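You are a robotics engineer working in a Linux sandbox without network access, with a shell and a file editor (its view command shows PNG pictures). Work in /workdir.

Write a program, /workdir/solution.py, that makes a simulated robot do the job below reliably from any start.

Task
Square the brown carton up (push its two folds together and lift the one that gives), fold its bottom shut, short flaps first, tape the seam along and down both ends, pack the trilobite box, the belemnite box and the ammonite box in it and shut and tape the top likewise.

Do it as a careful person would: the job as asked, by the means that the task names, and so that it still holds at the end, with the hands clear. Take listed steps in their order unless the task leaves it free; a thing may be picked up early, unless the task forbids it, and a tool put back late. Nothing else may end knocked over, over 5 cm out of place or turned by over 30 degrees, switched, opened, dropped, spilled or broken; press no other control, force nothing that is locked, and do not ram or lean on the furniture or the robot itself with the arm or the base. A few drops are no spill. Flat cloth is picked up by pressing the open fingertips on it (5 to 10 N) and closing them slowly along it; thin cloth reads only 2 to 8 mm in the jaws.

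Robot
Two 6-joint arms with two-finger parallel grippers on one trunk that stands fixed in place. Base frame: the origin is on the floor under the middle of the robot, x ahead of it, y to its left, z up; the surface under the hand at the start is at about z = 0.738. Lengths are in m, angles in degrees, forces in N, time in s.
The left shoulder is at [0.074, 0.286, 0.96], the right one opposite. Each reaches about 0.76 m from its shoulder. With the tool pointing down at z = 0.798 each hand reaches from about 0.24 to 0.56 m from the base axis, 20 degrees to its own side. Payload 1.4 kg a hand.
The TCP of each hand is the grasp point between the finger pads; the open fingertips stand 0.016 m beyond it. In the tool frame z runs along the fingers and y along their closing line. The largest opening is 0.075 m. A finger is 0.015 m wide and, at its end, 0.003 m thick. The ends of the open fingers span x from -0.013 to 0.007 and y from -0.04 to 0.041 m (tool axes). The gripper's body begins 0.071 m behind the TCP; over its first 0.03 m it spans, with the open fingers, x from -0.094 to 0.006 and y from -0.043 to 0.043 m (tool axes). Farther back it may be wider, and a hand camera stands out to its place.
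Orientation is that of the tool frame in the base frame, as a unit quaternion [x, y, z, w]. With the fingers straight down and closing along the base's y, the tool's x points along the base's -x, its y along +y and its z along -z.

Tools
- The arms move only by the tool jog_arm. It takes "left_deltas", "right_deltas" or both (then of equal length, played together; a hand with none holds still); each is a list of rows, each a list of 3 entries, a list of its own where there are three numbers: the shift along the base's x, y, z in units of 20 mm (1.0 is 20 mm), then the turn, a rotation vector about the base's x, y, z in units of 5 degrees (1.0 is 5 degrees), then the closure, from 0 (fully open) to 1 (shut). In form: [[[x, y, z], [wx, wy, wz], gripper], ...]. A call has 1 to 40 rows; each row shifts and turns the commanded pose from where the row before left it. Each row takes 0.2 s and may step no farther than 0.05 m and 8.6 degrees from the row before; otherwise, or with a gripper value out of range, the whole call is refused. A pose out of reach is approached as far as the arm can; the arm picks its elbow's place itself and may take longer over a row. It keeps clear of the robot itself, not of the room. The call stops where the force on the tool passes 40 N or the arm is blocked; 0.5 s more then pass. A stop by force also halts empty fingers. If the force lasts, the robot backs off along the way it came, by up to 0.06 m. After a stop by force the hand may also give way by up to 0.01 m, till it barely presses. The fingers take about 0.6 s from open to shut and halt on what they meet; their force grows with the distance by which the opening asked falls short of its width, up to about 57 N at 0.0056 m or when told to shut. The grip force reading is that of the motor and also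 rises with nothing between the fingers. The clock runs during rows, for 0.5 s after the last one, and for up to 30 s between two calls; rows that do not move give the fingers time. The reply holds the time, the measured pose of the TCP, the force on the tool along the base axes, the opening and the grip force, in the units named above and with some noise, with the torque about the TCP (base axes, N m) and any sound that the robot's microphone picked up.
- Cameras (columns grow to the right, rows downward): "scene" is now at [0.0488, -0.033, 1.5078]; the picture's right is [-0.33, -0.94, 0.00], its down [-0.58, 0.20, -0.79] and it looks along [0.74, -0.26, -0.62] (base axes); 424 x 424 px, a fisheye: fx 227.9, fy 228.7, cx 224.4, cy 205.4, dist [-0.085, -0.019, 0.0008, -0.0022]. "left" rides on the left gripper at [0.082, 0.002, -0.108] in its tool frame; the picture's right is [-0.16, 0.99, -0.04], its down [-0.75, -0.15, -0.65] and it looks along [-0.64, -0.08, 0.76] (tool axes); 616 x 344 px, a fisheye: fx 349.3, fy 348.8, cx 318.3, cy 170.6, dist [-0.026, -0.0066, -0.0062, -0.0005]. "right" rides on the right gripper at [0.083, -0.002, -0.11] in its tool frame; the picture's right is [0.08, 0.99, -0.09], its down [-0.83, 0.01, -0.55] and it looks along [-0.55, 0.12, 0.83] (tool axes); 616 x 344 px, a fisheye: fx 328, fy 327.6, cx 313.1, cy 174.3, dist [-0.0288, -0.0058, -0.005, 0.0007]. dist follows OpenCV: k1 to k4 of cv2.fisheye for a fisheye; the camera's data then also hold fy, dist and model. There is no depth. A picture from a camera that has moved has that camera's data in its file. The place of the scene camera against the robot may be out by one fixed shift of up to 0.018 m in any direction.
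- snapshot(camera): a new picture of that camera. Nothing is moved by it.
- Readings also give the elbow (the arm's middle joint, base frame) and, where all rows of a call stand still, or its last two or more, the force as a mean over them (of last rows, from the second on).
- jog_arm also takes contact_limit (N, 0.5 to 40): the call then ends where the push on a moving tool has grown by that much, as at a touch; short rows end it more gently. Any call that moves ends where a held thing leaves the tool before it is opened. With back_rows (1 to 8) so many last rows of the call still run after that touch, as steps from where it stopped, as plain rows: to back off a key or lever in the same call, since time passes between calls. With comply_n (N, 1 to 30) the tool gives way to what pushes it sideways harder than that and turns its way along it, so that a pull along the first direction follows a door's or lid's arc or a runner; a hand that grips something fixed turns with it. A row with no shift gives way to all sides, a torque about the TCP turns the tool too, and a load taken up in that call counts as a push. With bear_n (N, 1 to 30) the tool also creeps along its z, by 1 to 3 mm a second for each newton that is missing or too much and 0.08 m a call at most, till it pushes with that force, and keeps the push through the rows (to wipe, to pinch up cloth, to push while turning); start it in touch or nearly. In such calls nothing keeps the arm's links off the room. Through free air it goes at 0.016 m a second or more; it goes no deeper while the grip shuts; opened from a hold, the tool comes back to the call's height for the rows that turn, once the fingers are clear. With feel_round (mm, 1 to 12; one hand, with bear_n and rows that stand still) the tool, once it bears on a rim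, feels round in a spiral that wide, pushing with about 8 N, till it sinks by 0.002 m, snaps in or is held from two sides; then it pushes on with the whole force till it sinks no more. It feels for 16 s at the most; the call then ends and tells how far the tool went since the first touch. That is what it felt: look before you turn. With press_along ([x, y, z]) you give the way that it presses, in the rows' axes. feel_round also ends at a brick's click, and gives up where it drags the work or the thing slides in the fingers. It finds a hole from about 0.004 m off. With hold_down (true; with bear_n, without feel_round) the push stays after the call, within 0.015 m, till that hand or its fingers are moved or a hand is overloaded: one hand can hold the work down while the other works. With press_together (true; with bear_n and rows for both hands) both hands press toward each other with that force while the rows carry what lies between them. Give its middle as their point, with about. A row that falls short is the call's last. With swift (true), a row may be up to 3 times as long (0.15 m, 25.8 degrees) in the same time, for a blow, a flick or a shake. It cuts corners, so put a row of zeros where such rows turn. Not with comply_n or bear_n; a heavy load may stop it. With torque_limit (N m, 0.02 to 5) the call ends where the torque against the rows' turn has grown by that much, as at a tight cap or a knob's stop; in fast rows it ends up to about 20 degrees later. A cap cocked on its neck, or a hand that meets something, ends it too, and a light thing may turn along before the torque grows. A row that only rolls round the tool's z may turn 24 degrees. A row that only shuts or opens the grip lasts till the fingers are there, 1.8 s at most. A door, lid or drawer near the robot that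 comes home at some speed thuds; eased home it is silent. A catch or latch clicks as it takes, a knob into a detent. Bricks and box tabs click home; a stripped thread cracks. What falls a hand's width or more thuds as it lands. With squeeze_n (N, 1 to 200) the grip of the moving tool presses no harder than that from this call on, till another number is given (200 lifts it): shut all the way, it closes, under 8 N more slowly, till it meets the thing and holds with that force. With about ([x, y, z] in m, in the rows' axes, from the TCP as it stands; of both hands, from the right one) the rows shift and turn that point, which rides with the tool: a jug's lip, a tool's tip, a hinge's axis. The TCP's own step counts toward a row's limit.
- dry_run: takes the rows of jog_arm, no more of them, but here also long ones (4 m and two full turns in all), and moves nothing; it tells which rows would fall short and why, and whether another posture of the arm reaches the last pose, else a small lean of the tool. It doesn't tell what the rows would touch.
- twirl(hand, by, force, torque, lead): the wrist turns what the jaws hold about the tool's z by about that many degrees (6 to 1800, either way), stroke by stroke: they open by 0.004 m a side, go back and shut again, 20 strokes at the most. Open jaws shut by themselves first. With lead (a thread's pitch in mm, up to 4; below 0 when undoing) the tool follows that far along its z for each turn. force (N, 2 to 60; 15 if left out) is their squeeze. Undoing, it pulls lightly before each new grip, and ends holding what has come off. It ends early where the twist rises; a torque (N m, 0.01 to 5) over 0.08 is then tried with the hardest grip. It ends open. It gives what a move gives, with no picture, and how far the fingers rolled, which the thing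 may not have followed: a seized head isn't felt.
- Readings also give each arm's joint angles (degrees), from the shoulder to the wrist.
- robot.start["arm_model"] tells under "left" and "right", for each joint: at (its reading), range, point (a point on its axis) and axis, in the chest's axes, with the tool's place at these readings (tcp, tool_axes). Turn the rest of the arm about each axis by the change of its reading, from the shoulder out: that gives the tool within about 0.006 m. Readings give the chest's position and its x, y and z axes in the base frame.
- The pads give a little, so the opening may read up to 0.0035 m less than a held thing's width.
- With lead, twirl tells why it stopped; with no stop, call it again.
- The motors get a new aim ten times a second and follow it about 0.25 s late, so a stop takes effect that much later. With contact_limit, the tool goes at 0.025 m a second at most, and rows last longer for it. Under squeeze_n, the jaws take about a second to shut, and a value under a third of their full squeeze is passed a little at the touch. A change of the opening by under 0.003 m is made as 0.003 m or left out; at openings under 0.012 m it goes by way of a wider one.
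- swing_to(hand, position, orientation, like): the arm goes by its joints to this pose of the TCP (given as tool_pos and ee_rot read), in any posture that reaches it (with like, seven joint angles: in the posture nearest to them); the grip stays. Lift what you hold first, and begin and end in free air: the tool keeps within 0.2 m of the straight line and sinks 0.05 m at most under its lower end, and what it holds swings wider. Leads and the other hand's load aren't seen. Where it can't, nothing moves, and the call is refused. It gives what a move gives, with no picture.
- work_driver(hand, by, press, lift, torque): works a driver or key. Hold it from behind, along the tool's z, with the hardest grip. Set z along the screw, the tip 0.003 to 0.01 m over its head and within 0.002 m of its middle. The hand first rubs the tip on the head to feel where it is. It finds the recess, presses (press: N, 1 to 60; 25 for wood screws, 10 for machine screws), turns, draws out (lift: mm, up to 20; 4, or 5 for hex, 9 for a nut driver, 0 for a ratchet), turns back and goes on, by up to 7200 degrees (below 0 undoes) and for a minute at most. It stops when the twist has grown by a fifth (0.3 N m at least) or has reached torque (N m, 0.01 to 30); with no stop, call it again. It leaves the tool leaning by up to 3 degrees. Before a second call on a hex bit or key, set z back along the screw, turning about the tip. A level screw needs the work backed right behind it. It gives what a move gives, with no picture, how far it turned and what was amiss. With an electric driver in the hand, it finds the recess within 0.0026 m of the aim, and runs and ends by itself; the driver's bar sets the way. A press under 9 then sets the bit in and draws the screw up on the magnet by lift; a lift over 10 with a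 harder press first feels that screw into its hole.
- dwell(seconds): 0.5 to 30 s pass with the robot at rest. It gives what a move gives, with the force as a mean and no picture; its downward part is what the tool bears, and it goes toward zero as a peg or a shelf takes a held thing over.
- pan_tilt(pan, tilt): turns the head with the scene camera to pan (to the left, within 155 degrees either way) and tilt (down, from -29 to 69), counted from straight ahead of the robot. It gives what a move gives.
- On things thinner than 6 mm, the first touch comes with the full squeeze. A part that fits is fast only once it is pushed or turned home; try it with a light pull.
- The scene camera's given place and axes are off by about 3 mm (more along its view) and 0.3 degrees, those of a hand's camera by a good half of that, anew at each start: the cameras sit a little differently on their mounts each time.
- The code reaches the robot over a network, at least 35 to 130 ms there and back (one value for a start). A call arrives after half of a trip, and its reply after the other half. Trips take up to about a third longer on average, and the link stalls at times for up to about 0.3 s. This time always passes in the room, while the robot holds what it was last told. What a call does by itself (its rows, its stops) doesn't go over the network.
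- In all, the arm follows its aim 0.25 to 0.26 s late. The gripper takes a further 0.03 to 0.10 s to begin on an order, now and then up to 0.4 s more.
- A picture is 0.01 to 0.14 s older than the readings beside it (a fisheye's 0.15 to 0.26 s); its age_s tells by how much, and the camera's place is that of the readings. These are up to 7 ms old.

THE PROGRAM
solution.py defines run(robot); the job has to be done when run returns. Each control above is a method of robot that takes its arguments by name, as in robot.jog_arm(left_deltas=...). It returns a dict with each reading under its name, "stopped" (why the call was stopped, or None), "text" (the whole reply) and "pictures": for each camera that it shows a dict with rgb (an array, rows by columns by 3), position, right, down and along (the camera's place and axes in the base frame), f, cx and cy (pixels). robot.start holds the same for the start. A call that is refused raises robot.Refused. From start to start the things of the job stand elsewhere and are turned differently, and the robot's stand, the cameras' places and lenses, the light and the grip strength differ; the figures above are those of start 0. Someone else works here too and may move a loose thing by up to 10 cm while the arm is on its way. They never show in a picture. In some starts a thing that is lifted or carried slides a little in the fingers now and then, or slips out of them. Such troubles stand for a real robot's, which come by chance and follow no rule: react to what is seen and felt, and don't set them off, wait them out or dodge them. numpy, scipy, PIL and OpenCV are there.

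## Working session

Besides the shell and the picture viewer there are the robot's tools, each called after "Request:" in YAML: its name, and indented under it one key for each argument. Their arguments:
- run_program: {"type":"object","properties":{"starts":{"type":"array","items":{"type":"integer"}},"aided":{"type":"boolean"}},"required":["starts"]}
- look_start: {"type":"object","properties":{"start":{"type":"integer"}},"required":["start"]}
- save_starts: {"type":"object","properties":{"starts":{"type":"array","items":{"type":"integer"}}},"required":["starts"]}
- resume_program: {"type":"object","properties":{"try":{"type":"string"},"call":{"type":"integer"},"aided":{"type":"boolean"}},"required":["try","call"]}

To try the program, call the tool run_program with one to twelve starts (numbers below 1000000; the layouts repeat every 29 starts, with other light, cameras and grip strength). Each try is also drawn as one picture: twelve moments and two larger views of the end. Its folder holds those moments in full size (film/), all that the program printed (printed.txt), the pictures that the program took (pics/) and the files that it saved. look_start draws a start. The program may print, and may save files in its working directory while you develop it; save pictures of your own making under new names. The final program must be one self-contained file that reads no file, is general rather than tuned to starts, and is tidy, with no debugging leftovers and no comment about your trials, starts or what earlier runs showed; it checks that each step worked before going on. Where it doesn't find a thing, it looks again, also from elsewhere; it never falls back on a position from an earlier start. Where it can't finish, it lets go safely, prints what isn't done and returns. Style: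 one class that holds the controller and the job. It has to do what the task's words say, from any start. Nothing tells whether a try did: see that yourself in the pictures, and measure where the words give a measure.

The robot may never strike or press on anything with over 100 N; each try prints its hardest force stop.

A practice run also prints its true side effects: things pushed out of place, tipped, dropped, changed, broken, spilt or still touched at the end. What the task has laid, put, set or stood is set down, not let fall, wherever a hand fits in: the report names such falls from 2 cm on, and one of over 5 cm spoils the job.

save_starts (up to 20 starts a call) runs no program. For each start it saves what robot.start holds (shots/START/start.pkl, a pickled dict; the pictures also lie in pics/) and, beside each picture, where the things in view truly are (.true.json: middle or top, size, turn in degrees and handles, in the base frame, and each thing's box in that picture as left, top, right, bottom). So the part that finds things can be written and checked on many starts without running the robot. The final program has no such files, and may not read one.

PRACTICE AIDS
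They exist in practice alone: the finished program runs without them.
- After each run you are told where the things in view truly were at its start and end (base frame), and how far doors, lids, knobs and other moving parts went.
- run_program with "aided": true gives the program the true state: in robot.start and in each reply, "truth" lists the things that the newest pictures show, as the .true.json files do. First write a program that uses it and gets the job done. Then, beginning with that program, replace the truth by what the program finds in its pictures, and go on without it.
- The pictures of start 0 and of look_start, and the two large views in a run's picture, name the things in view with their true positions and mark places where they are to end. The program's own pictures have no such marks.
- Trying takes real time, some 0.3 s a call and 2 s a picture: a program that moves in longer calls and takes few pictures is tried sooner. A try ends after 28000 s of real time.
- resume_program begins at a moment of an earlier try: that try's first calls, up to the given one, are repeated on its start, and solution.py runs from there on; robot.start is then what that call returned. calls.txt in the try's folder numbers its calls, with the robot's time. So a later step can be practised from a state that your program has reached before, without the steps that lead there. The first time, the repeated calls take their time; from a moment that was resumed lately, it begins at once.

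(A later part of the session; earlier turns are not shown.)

```bash
cd /workdir && for d in runs/157_*; do echo "$d swings $(grep -c swing_to $d/calls.txt) : $(cat $d/printed.txt | head -3)"; done; python3 dev/strips.py 157; cat dev/strips.py; cat dev/stops.py
```

```text
runs/157_start500163 swings 0 : 
runs/157_start500164 swings 0 : 
runs/157_start500165 swings 0 : 
runs/157_start500166 swings 4 : 
runs/157_start500167 swings 0 : 
runs/157_start500168 swings 3 : 
runs/157_start500169 swings 7 : 
runs/157_start500170 swings 2 : 
runs/157_start500171 swings 2 : 
runs/157_start500190 swings 0 : 
runs/157_start500192 swings 2 : 
[5, 5, 5, 4, 6, 8, 6, 7, 6, 5, 5]
"""strips.py RUN: the right hand's looks at the strips, and the last frame"""
import sys,glob,cv2,json,os,numpy as np
rows=[]
for D in sorted(glob.glob(f'/workdir/runs/{sys.argv[1]}_*')):
    I=[]
    for f in sorted(glob.glob(D+'/pics/*_right.json')):
        n=int(os.path.basename(f).split('_')[0]); j=json.load(open(f))
        if n>100 and j['along'][1]>0.65:
            im=cv2.resize(cv2.imread(f[:-4]+'png')[:250,110:510],(200,125),interpolation=cv2.INTER_AREA)
            cv2.putText(im,str(n),(2,12),0,.4,(0,255,255),1); I.append(im)
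    im=cv2.imread(sorted(glob.glob(D+'/film/*.png'))[-1]); h,w=im.shape[:2]
    im=cv2.resize(im[int(.28*h):int(.72*h),int(.28*w):int(.72*w)],(200,125),interpolation=cv2.INTER_AREA)
    cv2.putText(im,D[-6:],(2,12),0,.4,(0,255,255),1); rows.append([im]+I)
k=max(map(len,rows)); print([len(r)-1 for r in rows])
cv2.imwrite('/tmp/a.png',np.vstack([np.hstack(r+[0*r[0]]*(k-len(r))) for r in rows]))
import cv2,numpy as np,glob,sys
ims=[]
def add(f,t):
    im=cv2.imread(f); im=cv2.resize(im[70:330,60:400] if 'scene' in f else im[:,83:533],(272,208)); cv2.putText(im,t,(2,14),0,0.5,(0,255,255),1); ims.append(im)
for d in sorted(glob.glob(f'runs/{sys.argv[1]}_*')):
    calls=[l.split() for l in open(d+'/calls.txt')]; pics=[f for f in sorted(glob.glob(d+'/pics/*.png')) if '/000_' not in f]
    snaps=[int(c[0]) for c in calls if c[-1]=='snapshot']; last=-9
    for c in calls:
        if c[-1]=='swing_to':
            n=int(c[0])
            if n-last>3:
                i=np.searchsorted(snaps,n)
                for j in (i-1,i,i+1): j=min(j,len(pics)-1); add(pics[j],f'{d[-3:]} stop {n} pic {snaps[j]}')
            last=n
for f in sys.argv[2:]: add(f,f[-24:])
while len(ims)%6: ims.append(ims[0]*0)
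cv2.imwrite('/tmp/a.png',np.vstack([np.hstack(ims[i:i+6]) for i in range(0,len(ims),6)]))
```

View /tmp/a.png

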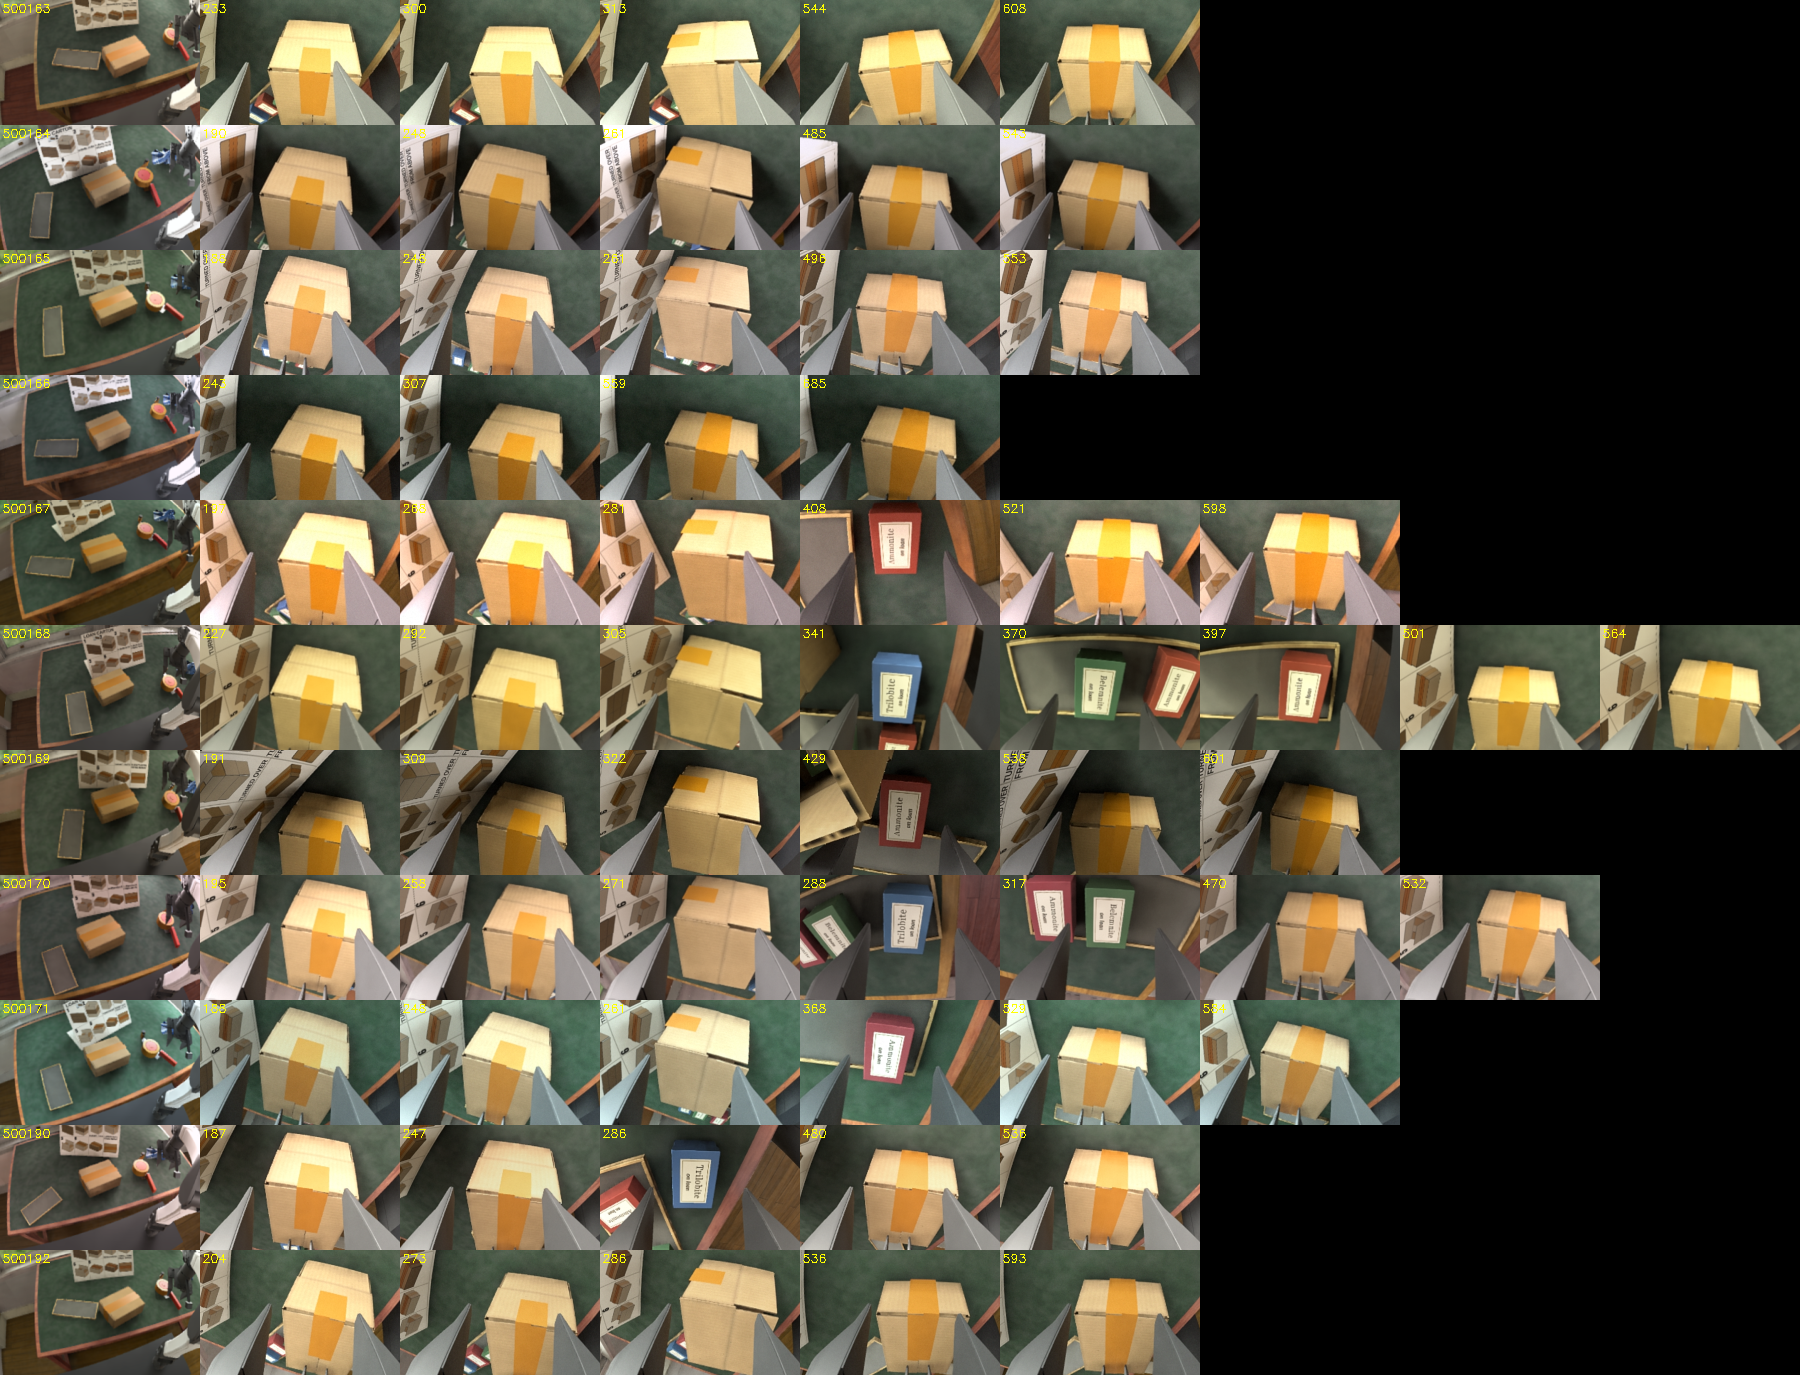

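```bash
cd /workdir && python3 dev/stops.py 157; for s in 66 68 69 70 71 92; do echo $s $(grep swing_to runs/157_start5001$s/calls.txt | awk '{print $1}' | tr '\n' ' '); done; ls runs/157_start500169; sed -n 1,5p runs/157_start500169/calls.txt
```

```text
66 147 148 557 558
68 138 139 546
69 183 204 205 378 379 585 586
70 454 455
71 436 437
92 266 267
calls.txt
film
film.png
pics
printed.txt
solution.py
1 3.6 s jog_arm
2 4.9 s pan_tilt
3 5.0 s snapshot
4 12.2 s jog_arm
5 13.4 s dwell
```

View /tmp/a.png

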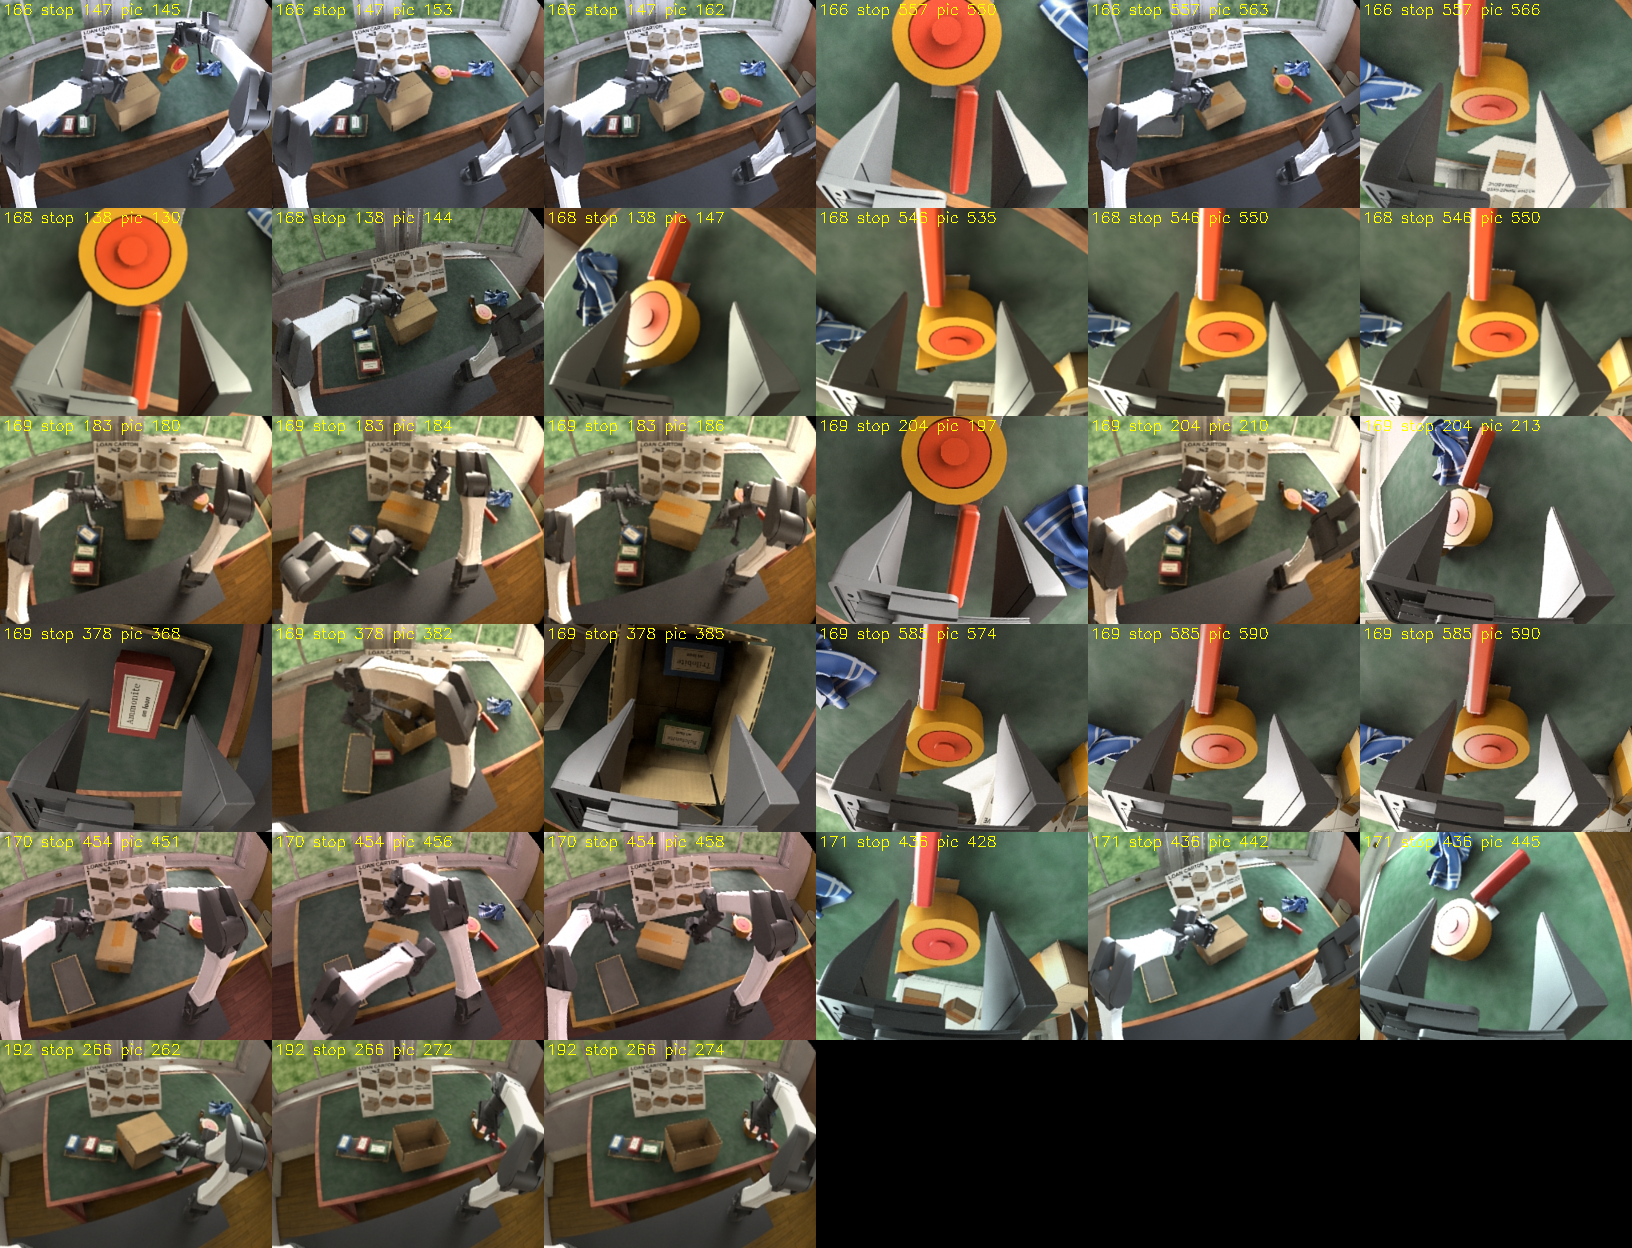

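```bash
cd /workdir && sed -n 565,599p runs/157_start500169/calls.txt | tr '\n' ';'; echo
```

```text
565 1108.4 s jog_arm;566 1109.8 s jog_arm;567 1118.5 s jog_arm;568 1119.7 s dwell;569 1119.8 s snapshot;570 1122.0 s jog_arm;571 1123.2 s jog_arm;572 1126.5 s jog_arm;573 1127.7 s dwell;574 1127.8 s snapshot;575 1129.4 s jog_arm;576 1130.9 s jog_arm;577 1131.7 s jog_arm;578 1132.5 s jog_arm;579 1133.8 s jog_arm;580 1135.2 s jog_arm;581 1138.0 s jog_arm;582 1139.7 s jog_arm;583 1140.5 s jog_arm;584 1141.6 s jog_arm;585 1142.4 s swing_to;586 1143.2 s swing_to;587 1144.5 s jog_arm;588 1145.7 s jog_arm;589 1146.9 s dwell;590 1147.0 s snapshot;591 1148.0 s jog_arm;592 1148.9 s jog_arm;593 1149.9 s jog_arm;594 1154.7 s jog_arm;595 1155.6 s jog_arm;596 1156.4 s jog_arm;597 1157.4 s jog_arm;598 1159.8 s jog_arm;
```

```bash
cd /workdir && cat src/m_motion.py
```

```text
class Trouble(Exception):
    """A step could not be done."""


class Slip(Trouble):
    """A thing has slipped out of the fingers, or is gone from its place."""


class Packer:
    def __init__(self, robot):
        self.robot = robot
        self.reading = robot.start
        self.offset = {hand: np.zeros(6) for hand in SIDE}
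        self.shift = {hand: np.zeros(3) for hand in SIDE}
        self.load = {hand: (0.0, TCP) for hand in SIDE}
        self.closure = {hand: 0.0 for hand in SIDE}
        self.cargo = {hand: () for hand in SIDE}
        self.bracket = {hand: np.zeros(3) for hand in SIDE}
        self.obstacles = {"stand": BODY}
        self.sight, self.table, self.brown, self.light = np.zeros(3), 0.74, 0.35, 0.6
        self.form = Form("flat", UPENDED, (0, 0, 0, 0), 0.0)
        self.carton = self.gun = self.green = self.felt = self.bare = self.backdrop = None
        self.spot = self.parking = self.gun_home = None
        self.face, self.doubted, self.boxes, self.taken, self.slots = 1, [], {}, {}, list(SLOTS)
        self.sent, self.goal, self.slack, self.aim, self.barred = {}, {}, {}, {}, []
        for hand in SIDE:
            self.resync(hand)

    # ------------------------------------------------------------------ motion

    def call(self, name, **arguments):
        reply = getattr(self.robot, name)(**arguments)
        if "left_tool_pos" in reply:
            self.reading = reply
        return reply

    def joints(self, hand):
        return np.delete(np.array(self.reading[hand + "_joint angles"], float), 2)

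    def width(self, hand):
        return self.reading[hand + "_grip_width"]

    def torques(self, hand, q, push=TCP, point=TIP):
        """Joint torques from the arm's own weight, and from its load and its push at a point of the tool."""
        p, axes, points, hinges = forward(hand, q)
        centres = np.array([points[1:3].mean(0), points[2:4].mean(0), points[4], points[4] + 0.035 * axes[:, 2],
                            p + axes @ [-0.04, 0, -0.09]])
        weights = np.triu(np.ones((6, 6)))[:, 1:] * [12.8, 9.8, 4.4, 3.4, 7.4]
        own = np.cross(weights @ centres - weights.sum(1)[:, None] * points, -Z)
        weight, centre = self.load[hand]
        outer = np.cross(p + axes @ centre - points, -weight * Z) - np.cross(p + axes @ point - points, push)
        return (own * hinges).sum(1), (outer * hinges).sum(1)

    def true_pose(self, hand, q):
        p, axes = forward(hand, q + self.offset[hand] + FLEX * sum(self.torques(hand, q)))[:2]
        return p + self.shift[hand], axes

    def pose(self, hand, point=TCP):
        """Where a point of the tool truly is, and the tool's axes."""
        p, axes = self.true_pose(hand, self.joints(hand))
        return p + axes @ point, axes

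    def aimed(self, hand, point=TCP):
        p, axes = self.aim[hand][:2]
        return p + axes @ point, axes

    def resync(self, hand):
        self.sent[hand] = np.array(self.reading[hand + "_tool_pos"]), from_quaternion(self.reading[hand + "_ee_rot"])
        self.goal[hand], self.slack[hand] = self.joints(hand), np.zeros(6)
        self.aim[hand] = (*self.pose(hand), np.zeros(3), TIP)

    def recover(self, hand):
        """After a stop the commanded pose isn't known: command the pose in which the hand is."""
        self.resync(hand)
        try:
            self.call("swing_to", hand=hand, position=list(self.reading[hand + "_tool_pos"]),
                      orientation=list(self.reading[hand + "_ee_rot"]), like=list(self.reading[hand + "_joint angles"]))
        except self.robot.Refused:
            pass

    def margin(self, hand, p, axes, point=TCP):
        """Degrees left to the nearest joint limit in these poses."""
        return joint_margin(inverse(hand, p - axes @ point - self.shift[hand], axes) - self.offset[hand])

    def balls(self, hand, p, axes, opening):
        centres, radii = arm_balls(hand, p - self.shift[hand], axes, opening, self.cargo[hand])
        return centres + self.shift[hand], radii

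    def gaps(self, hand, p, axes, opening=0.0, other=False, touch=(), close=3, **instead):
        """The arm's room in these poses to the obstacles and the other arm. The fingertips may come closer, and touch some."""
        centres, radii = self.balls(hand, p, axes, opening)
        worth = np.clip(0.12 / np.linalg.norm(centres - (p + axes @ TIP)[..., None, :], axis=-1), 1, close)
        room = {}
        for name, boxes in {**self.obstacles, **instead}.items():
            if boxes:
                gaps = (np.min([box_distance(centres, box) for box in boxes], 0) - radii) * worth
                room[name] = gaps[..., 8 * (name in touch):].min(-1)
        if other:
            theirs, sizes = self.balls(MATE[hand], *other[:2], self.width(MATE[hand]))
            apart = (centres ** 2).sum(-1)[..., None] - 2 * centres @ theirs.T + (theirs ** 2).sum(-1)
            room["arm"] = (np.sqrt(np.abs(apart)) - radii[:, None] - sizes).min((-1, -2))
        return room

    def ease(self, hand, p, axes, point=TIP, touch=("table", "carton"), **more):
        """How comfortable poses are: below 0 they can't be taken, at 1 there is room to spare. The light boxes get more room."""
        p = p - axes @ point
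        axes = np.broadcast_to(axes, p.shape + (3,))
        ease = np.minimum(self.margin(hand, p, axes) / 15, 1)
        able = ease > -0.5
        if able.any():
            room = np.min([gap - 0.015 * (name in self.boxes and name not in touch)
                           for name, gap in self.gaps(hand, p[able], axes[able], touch=touch, **more).items()], 0)
            ease[able] = np.minimum(ease[able], room / 0.025)
        ease[~able] -= 5
        for position, turn in self.barred:
            ease -= 0.4 * (np.linalg.norm(p - position, axis=-1) < 0.09) * ((axes * turn).sum((-1, -2)) > 2.97)
        return ease

    def stance(self, hand, positions, liked, point=TIP, **more):
        """The tool axes, near those that are liked, in which all these positions are easiest; and that ease."""
        ease = self.ease(hand, np.array(positions)[:, None], TILTS @ liked, point, **more).min(0)
        best = np.argmax(np.minimum(ease, 0.25 + ease / 4) - TILTED / 70)
        return TILTS[best] @ liked, ease[best]

    def reachable(self, hand, p, axes, point):
        """The axes, tilted no more than need be, with which a point of the tool gets to a position."""
        for _ in range(25):
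            if self.margin(hand, p, axes, point) > 1.5:
                break
            axes = least(NUDGES @ axes, -self.margin(hand, p, NUDGES @ axes, point))
        return axes

    def wanted_joints(self, hand, aim):
        """The readings that belong to an aim, and how far the motors give under its forces."""
        q = inverse(hand, aim[0] - self.shift[hand], aim[1])
        own, outer = self.torques(hand, q, *aim[2:])
        return q - self.offset[hand] - FLEX * (own + outer), COMPLIANCE * outer

    def bows(self, hand, *ends):
        """Ever wider ways between two poses, by evenly turning joints, as positions and axes."""
        t, top = np.linspace(0, np.pi, 37)[:, None], max(p[2] for p, _ in ends)
        for level, rise, back in BOWS:
            lifted = [np.r_[p[:2], max(p[2], top + level)] for p, _ in ends]
            q0, q1 = (inverse(hand, p - self.shift[hand], end[1]) for p, end in zip(lifted, ends))
            plain, turns = map(np.array, zip(*[forward(hand, q)[:2] for q in q0 + (q1 - q0) * (1 - np.cos(t)) / 2]))
            bow = plain + self.shift[hand] + np.sin(t) * (rise * Z + back * unit((shoulder(hand) - plain) * [1, 1, 0]))
            path = np.vstack([np.linspace(ends[0][0], bow[0], 5, False), bow, np.linspace(bow[-1], ends[1][0], 6)[1:]])
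            turns = np.vstack([[ends[0][1]] * 5, turns, [ends[1][1]] * 5])
            yaw, bend = (inverse(hand, path - self.shift[hand], turns) - self.offset[hand]).T[[0, 3]]
            relief = np.minimum(0.7 * lack(np.max([*bend[[0, -1]], JOINT_HIGH[3] - 10]), bend), 40)
            yield path, rot("z", SIDE[hand] * yaw) @ rot("y", -relief) @ rot("z", -SIDE[hand] * yaw) @ turns

    def route(self, hand, p, axes, other):
        """Aims that lead to a pose in a bow that clears the obstacles."""
        opening, options = max(self.width(hand), (1 - self.closure[hand]) * OPENING), []
        for path, turns in self.bows(hand, self.aim[hand][:2], (p, axes)):
            room = np.array([*self.gaps(hand, path, turns, opening, other, close=1.4).values(),
                             self.margin(hand, path, turns) / 200 + 0.012])
            wanted = np.min([room[:, end, None] + np.linalg.norm(path - path[end], axis=1) / 8 for end in (0, -1)], 0)
            options.append(((np.minimum(wanted, 0.035) - room).max() + len(options) / 4000, path, turns))
            if options[-1][0] < 0.008:
                break
        _, path, turns = min(options, key=lambda option: option[0])
        q = inverse(hand, path - self.shift[hand], turns)
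        spins = [np.linalg.norm(turn_of(b @ a.T)) for a, b in zip(turns, turns[1:])]
        rows = np.max([np.linalg.norm(np.diff(path, axis=0), axis=1) * 175, spins, np.abs(np.diff(q, axis=0)).max(1)], 0)
        rows = np.r_[0, np.cumsum(rows + 1e-6)] / (5 if self.load[hand][0] else 6.7)
        t = np.linspace(0, 1, int(rows[-1]) + 3)[1:]
        q = np.transpose([np.interp((t - np.sin(2 * np.pi * t) / 25) * rows[-1], rows, joint) for joint in q.T])
        return [(p + self.shift[hand], axes, TCP, TIP) for p, axes in (forward(hand, row)[:2] for row in q)]

    def command(self, hand, aim):
        """The pose to send for an aim: past it by what the joints give and by their friction."""
        q, give = self.wanted_joints(hand, aim)
        goal = q - give / max(1, np.abs(give).max() / 18)
        change = goal - self.goal[hand]
        self.slack[hand] += np.minimum(np.abs(change) / 0.25, 1) * (np.sign(change) * FRICTION - self.slack[hand])
        self.goal[hand], self.aim[hand] = goal, aim
        return forward(hand, np.clip(goal + self.slack[hand], JOINT_LOW, JOINT_HIGH))[:2]

    def play(self, paths, **options):
        """Run the hands' aims together; False if the robot stopped short."""
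        rows = {hand: [] for hand in paths}
        for i in range(max(map(len, paths.values()))):
            steps = {}
            for hand, path in paths.items():
                p, axes = self.command(hand, path[min(i, len(path) - 1)])
                steps[hand] = (p - self.sent[hand][0]) / 0.02, turn_of(axes @ self.sent[hand][1].T) / 5
                self.sent[hand] = p, axes
            parts = int(max(max(np.linalg.norm(d) / 2.45, np.linalg.norm(w) / 1.69) for d, w in steps.values())) + 1
            for hand, (d, w) in steps.items():
                rows[hand] += [[(d / parts).tolist(), (w / parts).tolist(), float(self.closure[hand])]] * parts
        for i in range(0, len(rows[hand]), 40):
            reply = self.call("jog_arm", **{hand + "_deltas": rows[hand][i:i + 40] for hand in paths}, **options)
            short = SIDE if reply["stopped"] else paths if any("out of reach" in key for key in reply) else ()
            pressing = {hand: [self.aim[hand]] for hand in short if hand not in paths and self.aim[hand][2].any()}
            for hand in short:
                self.recover(hand)
            if pressing:
                self.play(pressing)
            for hand, (name, width, _) in self.taken.items():
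                if self.width(hand) < 0.6 * width or "left the tool" in str(reply["stopped"]):
                    self.let_go(hand, OPENING)
                    raise Slip(f"the {name} slips out of the fingers")
            if short:
                return False
        return True

    def sweep(self, stops, point=TIP, step=0.03, turn=6.0, **options):
        """Lead a point of each hand's tool straight through its (position, axes[, push]) stops, the hands in step."""
        paths = {hand: [self.aim[hand]] for hand in stops}
        for together in zip(*stops.values()):
            starts = [(p + axes @ point, axes, push) for p, axes, push, _ in (path[-1] for path in paths.values())]
            legs = np.array([[stop[0] - p, turn_of(stop[1] @ axes.T), (stop[2] if len(stop) > 2 else TCP) - push]
                             for stop, (p, axes, push) in zip(together, starts)])
            count = int((np.linalg.norm(legs, axis=-1) / [step, turn, 3]).max() - 1e-6) + 1
            for t in np.arange(1, count + 1) / count:
                for hand, (p, axes, push), (shift, spin, more) in zip(paths, starts, legs * t):
                    axes = self.reachable(hand, p + shift, turn_by(spin) @ axes, point)
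                    paths[hand].append((p + shift - axes @ point, axes, push + more, point))
        return self.play({hand: path[1:] for hand, path in paths.items()}, **options)

    def move(self, hand, *stops, **options):
        return self.sweep({hand: stops}, **options)

    def nudge(self, hand, by, push=TCP, point=TIP, **options):
        p, axes = self.aimed(hand, point)
        return self.move(hand, (p + by, axes, push), point=point, **options)

    def travel(self, goals, point=TIP, spare=0.0):
        """Take a point of each hand's tool through free air to a position, with these axes; it may end so much farther off."""
        goals = {hand: (p, self.reachable(hand, p, axes, point)) for hand, (p, axes) in goals.items()}
        shutting = [hand for hand in goals if hand not in self.taken and self.width(hand) > (1.15 - self.closure[hand]) * OPENING]
        if shutting:
            self.play({hand: [self.aim[hand]] for hand in shutting})
        for within in (0.018, 0.03, 0.03):
            paths = {hand: self.route(hand, p - axes @ point, axes, len(goals) == 1 and self.aim[MATE[hand]])
                     for hand, (p, axes) in goals.items()}
            if self.play(paths) and all(np.linalg.norm(self.miss(hand)) < within + spare for hand in goals):
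                return
            for hand in goals:
                self.recover(hand)
                self.nudge(hand, 0.04 * Z)
        self.barred += goals.values()
        raise Trouble("the arm's way is blocked")

    def rest(self, *hands, out=35):
        """Take hands to the side, out of the scene camera's way."""
        self.travel({hand: (shoulder(hand) + rot("z", -out * SIDE[hand]) @ [0.27, 0, 0.03],
                            rot("z", -out * SIDE[hand]) @ rot("y", -15) @ DOWN) for hand in hands})

    def jaws(self, hand, opening, **options):
        self.closure[hand] = float(np.clip(1 - opening / OPENING, 0, 1))
        self.play({hand: [self.aim[hand]]}, **options)

    def miss(self, hand, point=TIP):
        return self.pose(hand, point)[0] - self.aimed(hand, point)[0]

    def settle(self, *hands, point=TIP, within=0.0015, tries=3):
        """Work off what friction leaves between aim and pose, in free air."""
        for _ in range(tries):
            late = [hand for hand in hands if np.linalg.norm(self.miss(hand, point)) > within]
            if not late:
                return
            for hand in late:
                error = self.wanted_joints(hand, self.aim[hand])[0] - self.joints(hand)
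                slack = self.slack[hand]
                onward = np.where(error * slack > 0, slack + error * [1, 1, 1, 0.6, 0.6, 0.6], np.sign(error) * FRICTION * 0.8)
                self.slack[hand] = np.where(np.abs(error) > [0.1, 0.1, 0.12, 0.2, 0.2, 0.4], np.clip(onward, -3, 3), slack)
            self.play({hand: [self.aim[hand]] for hand in late})
```

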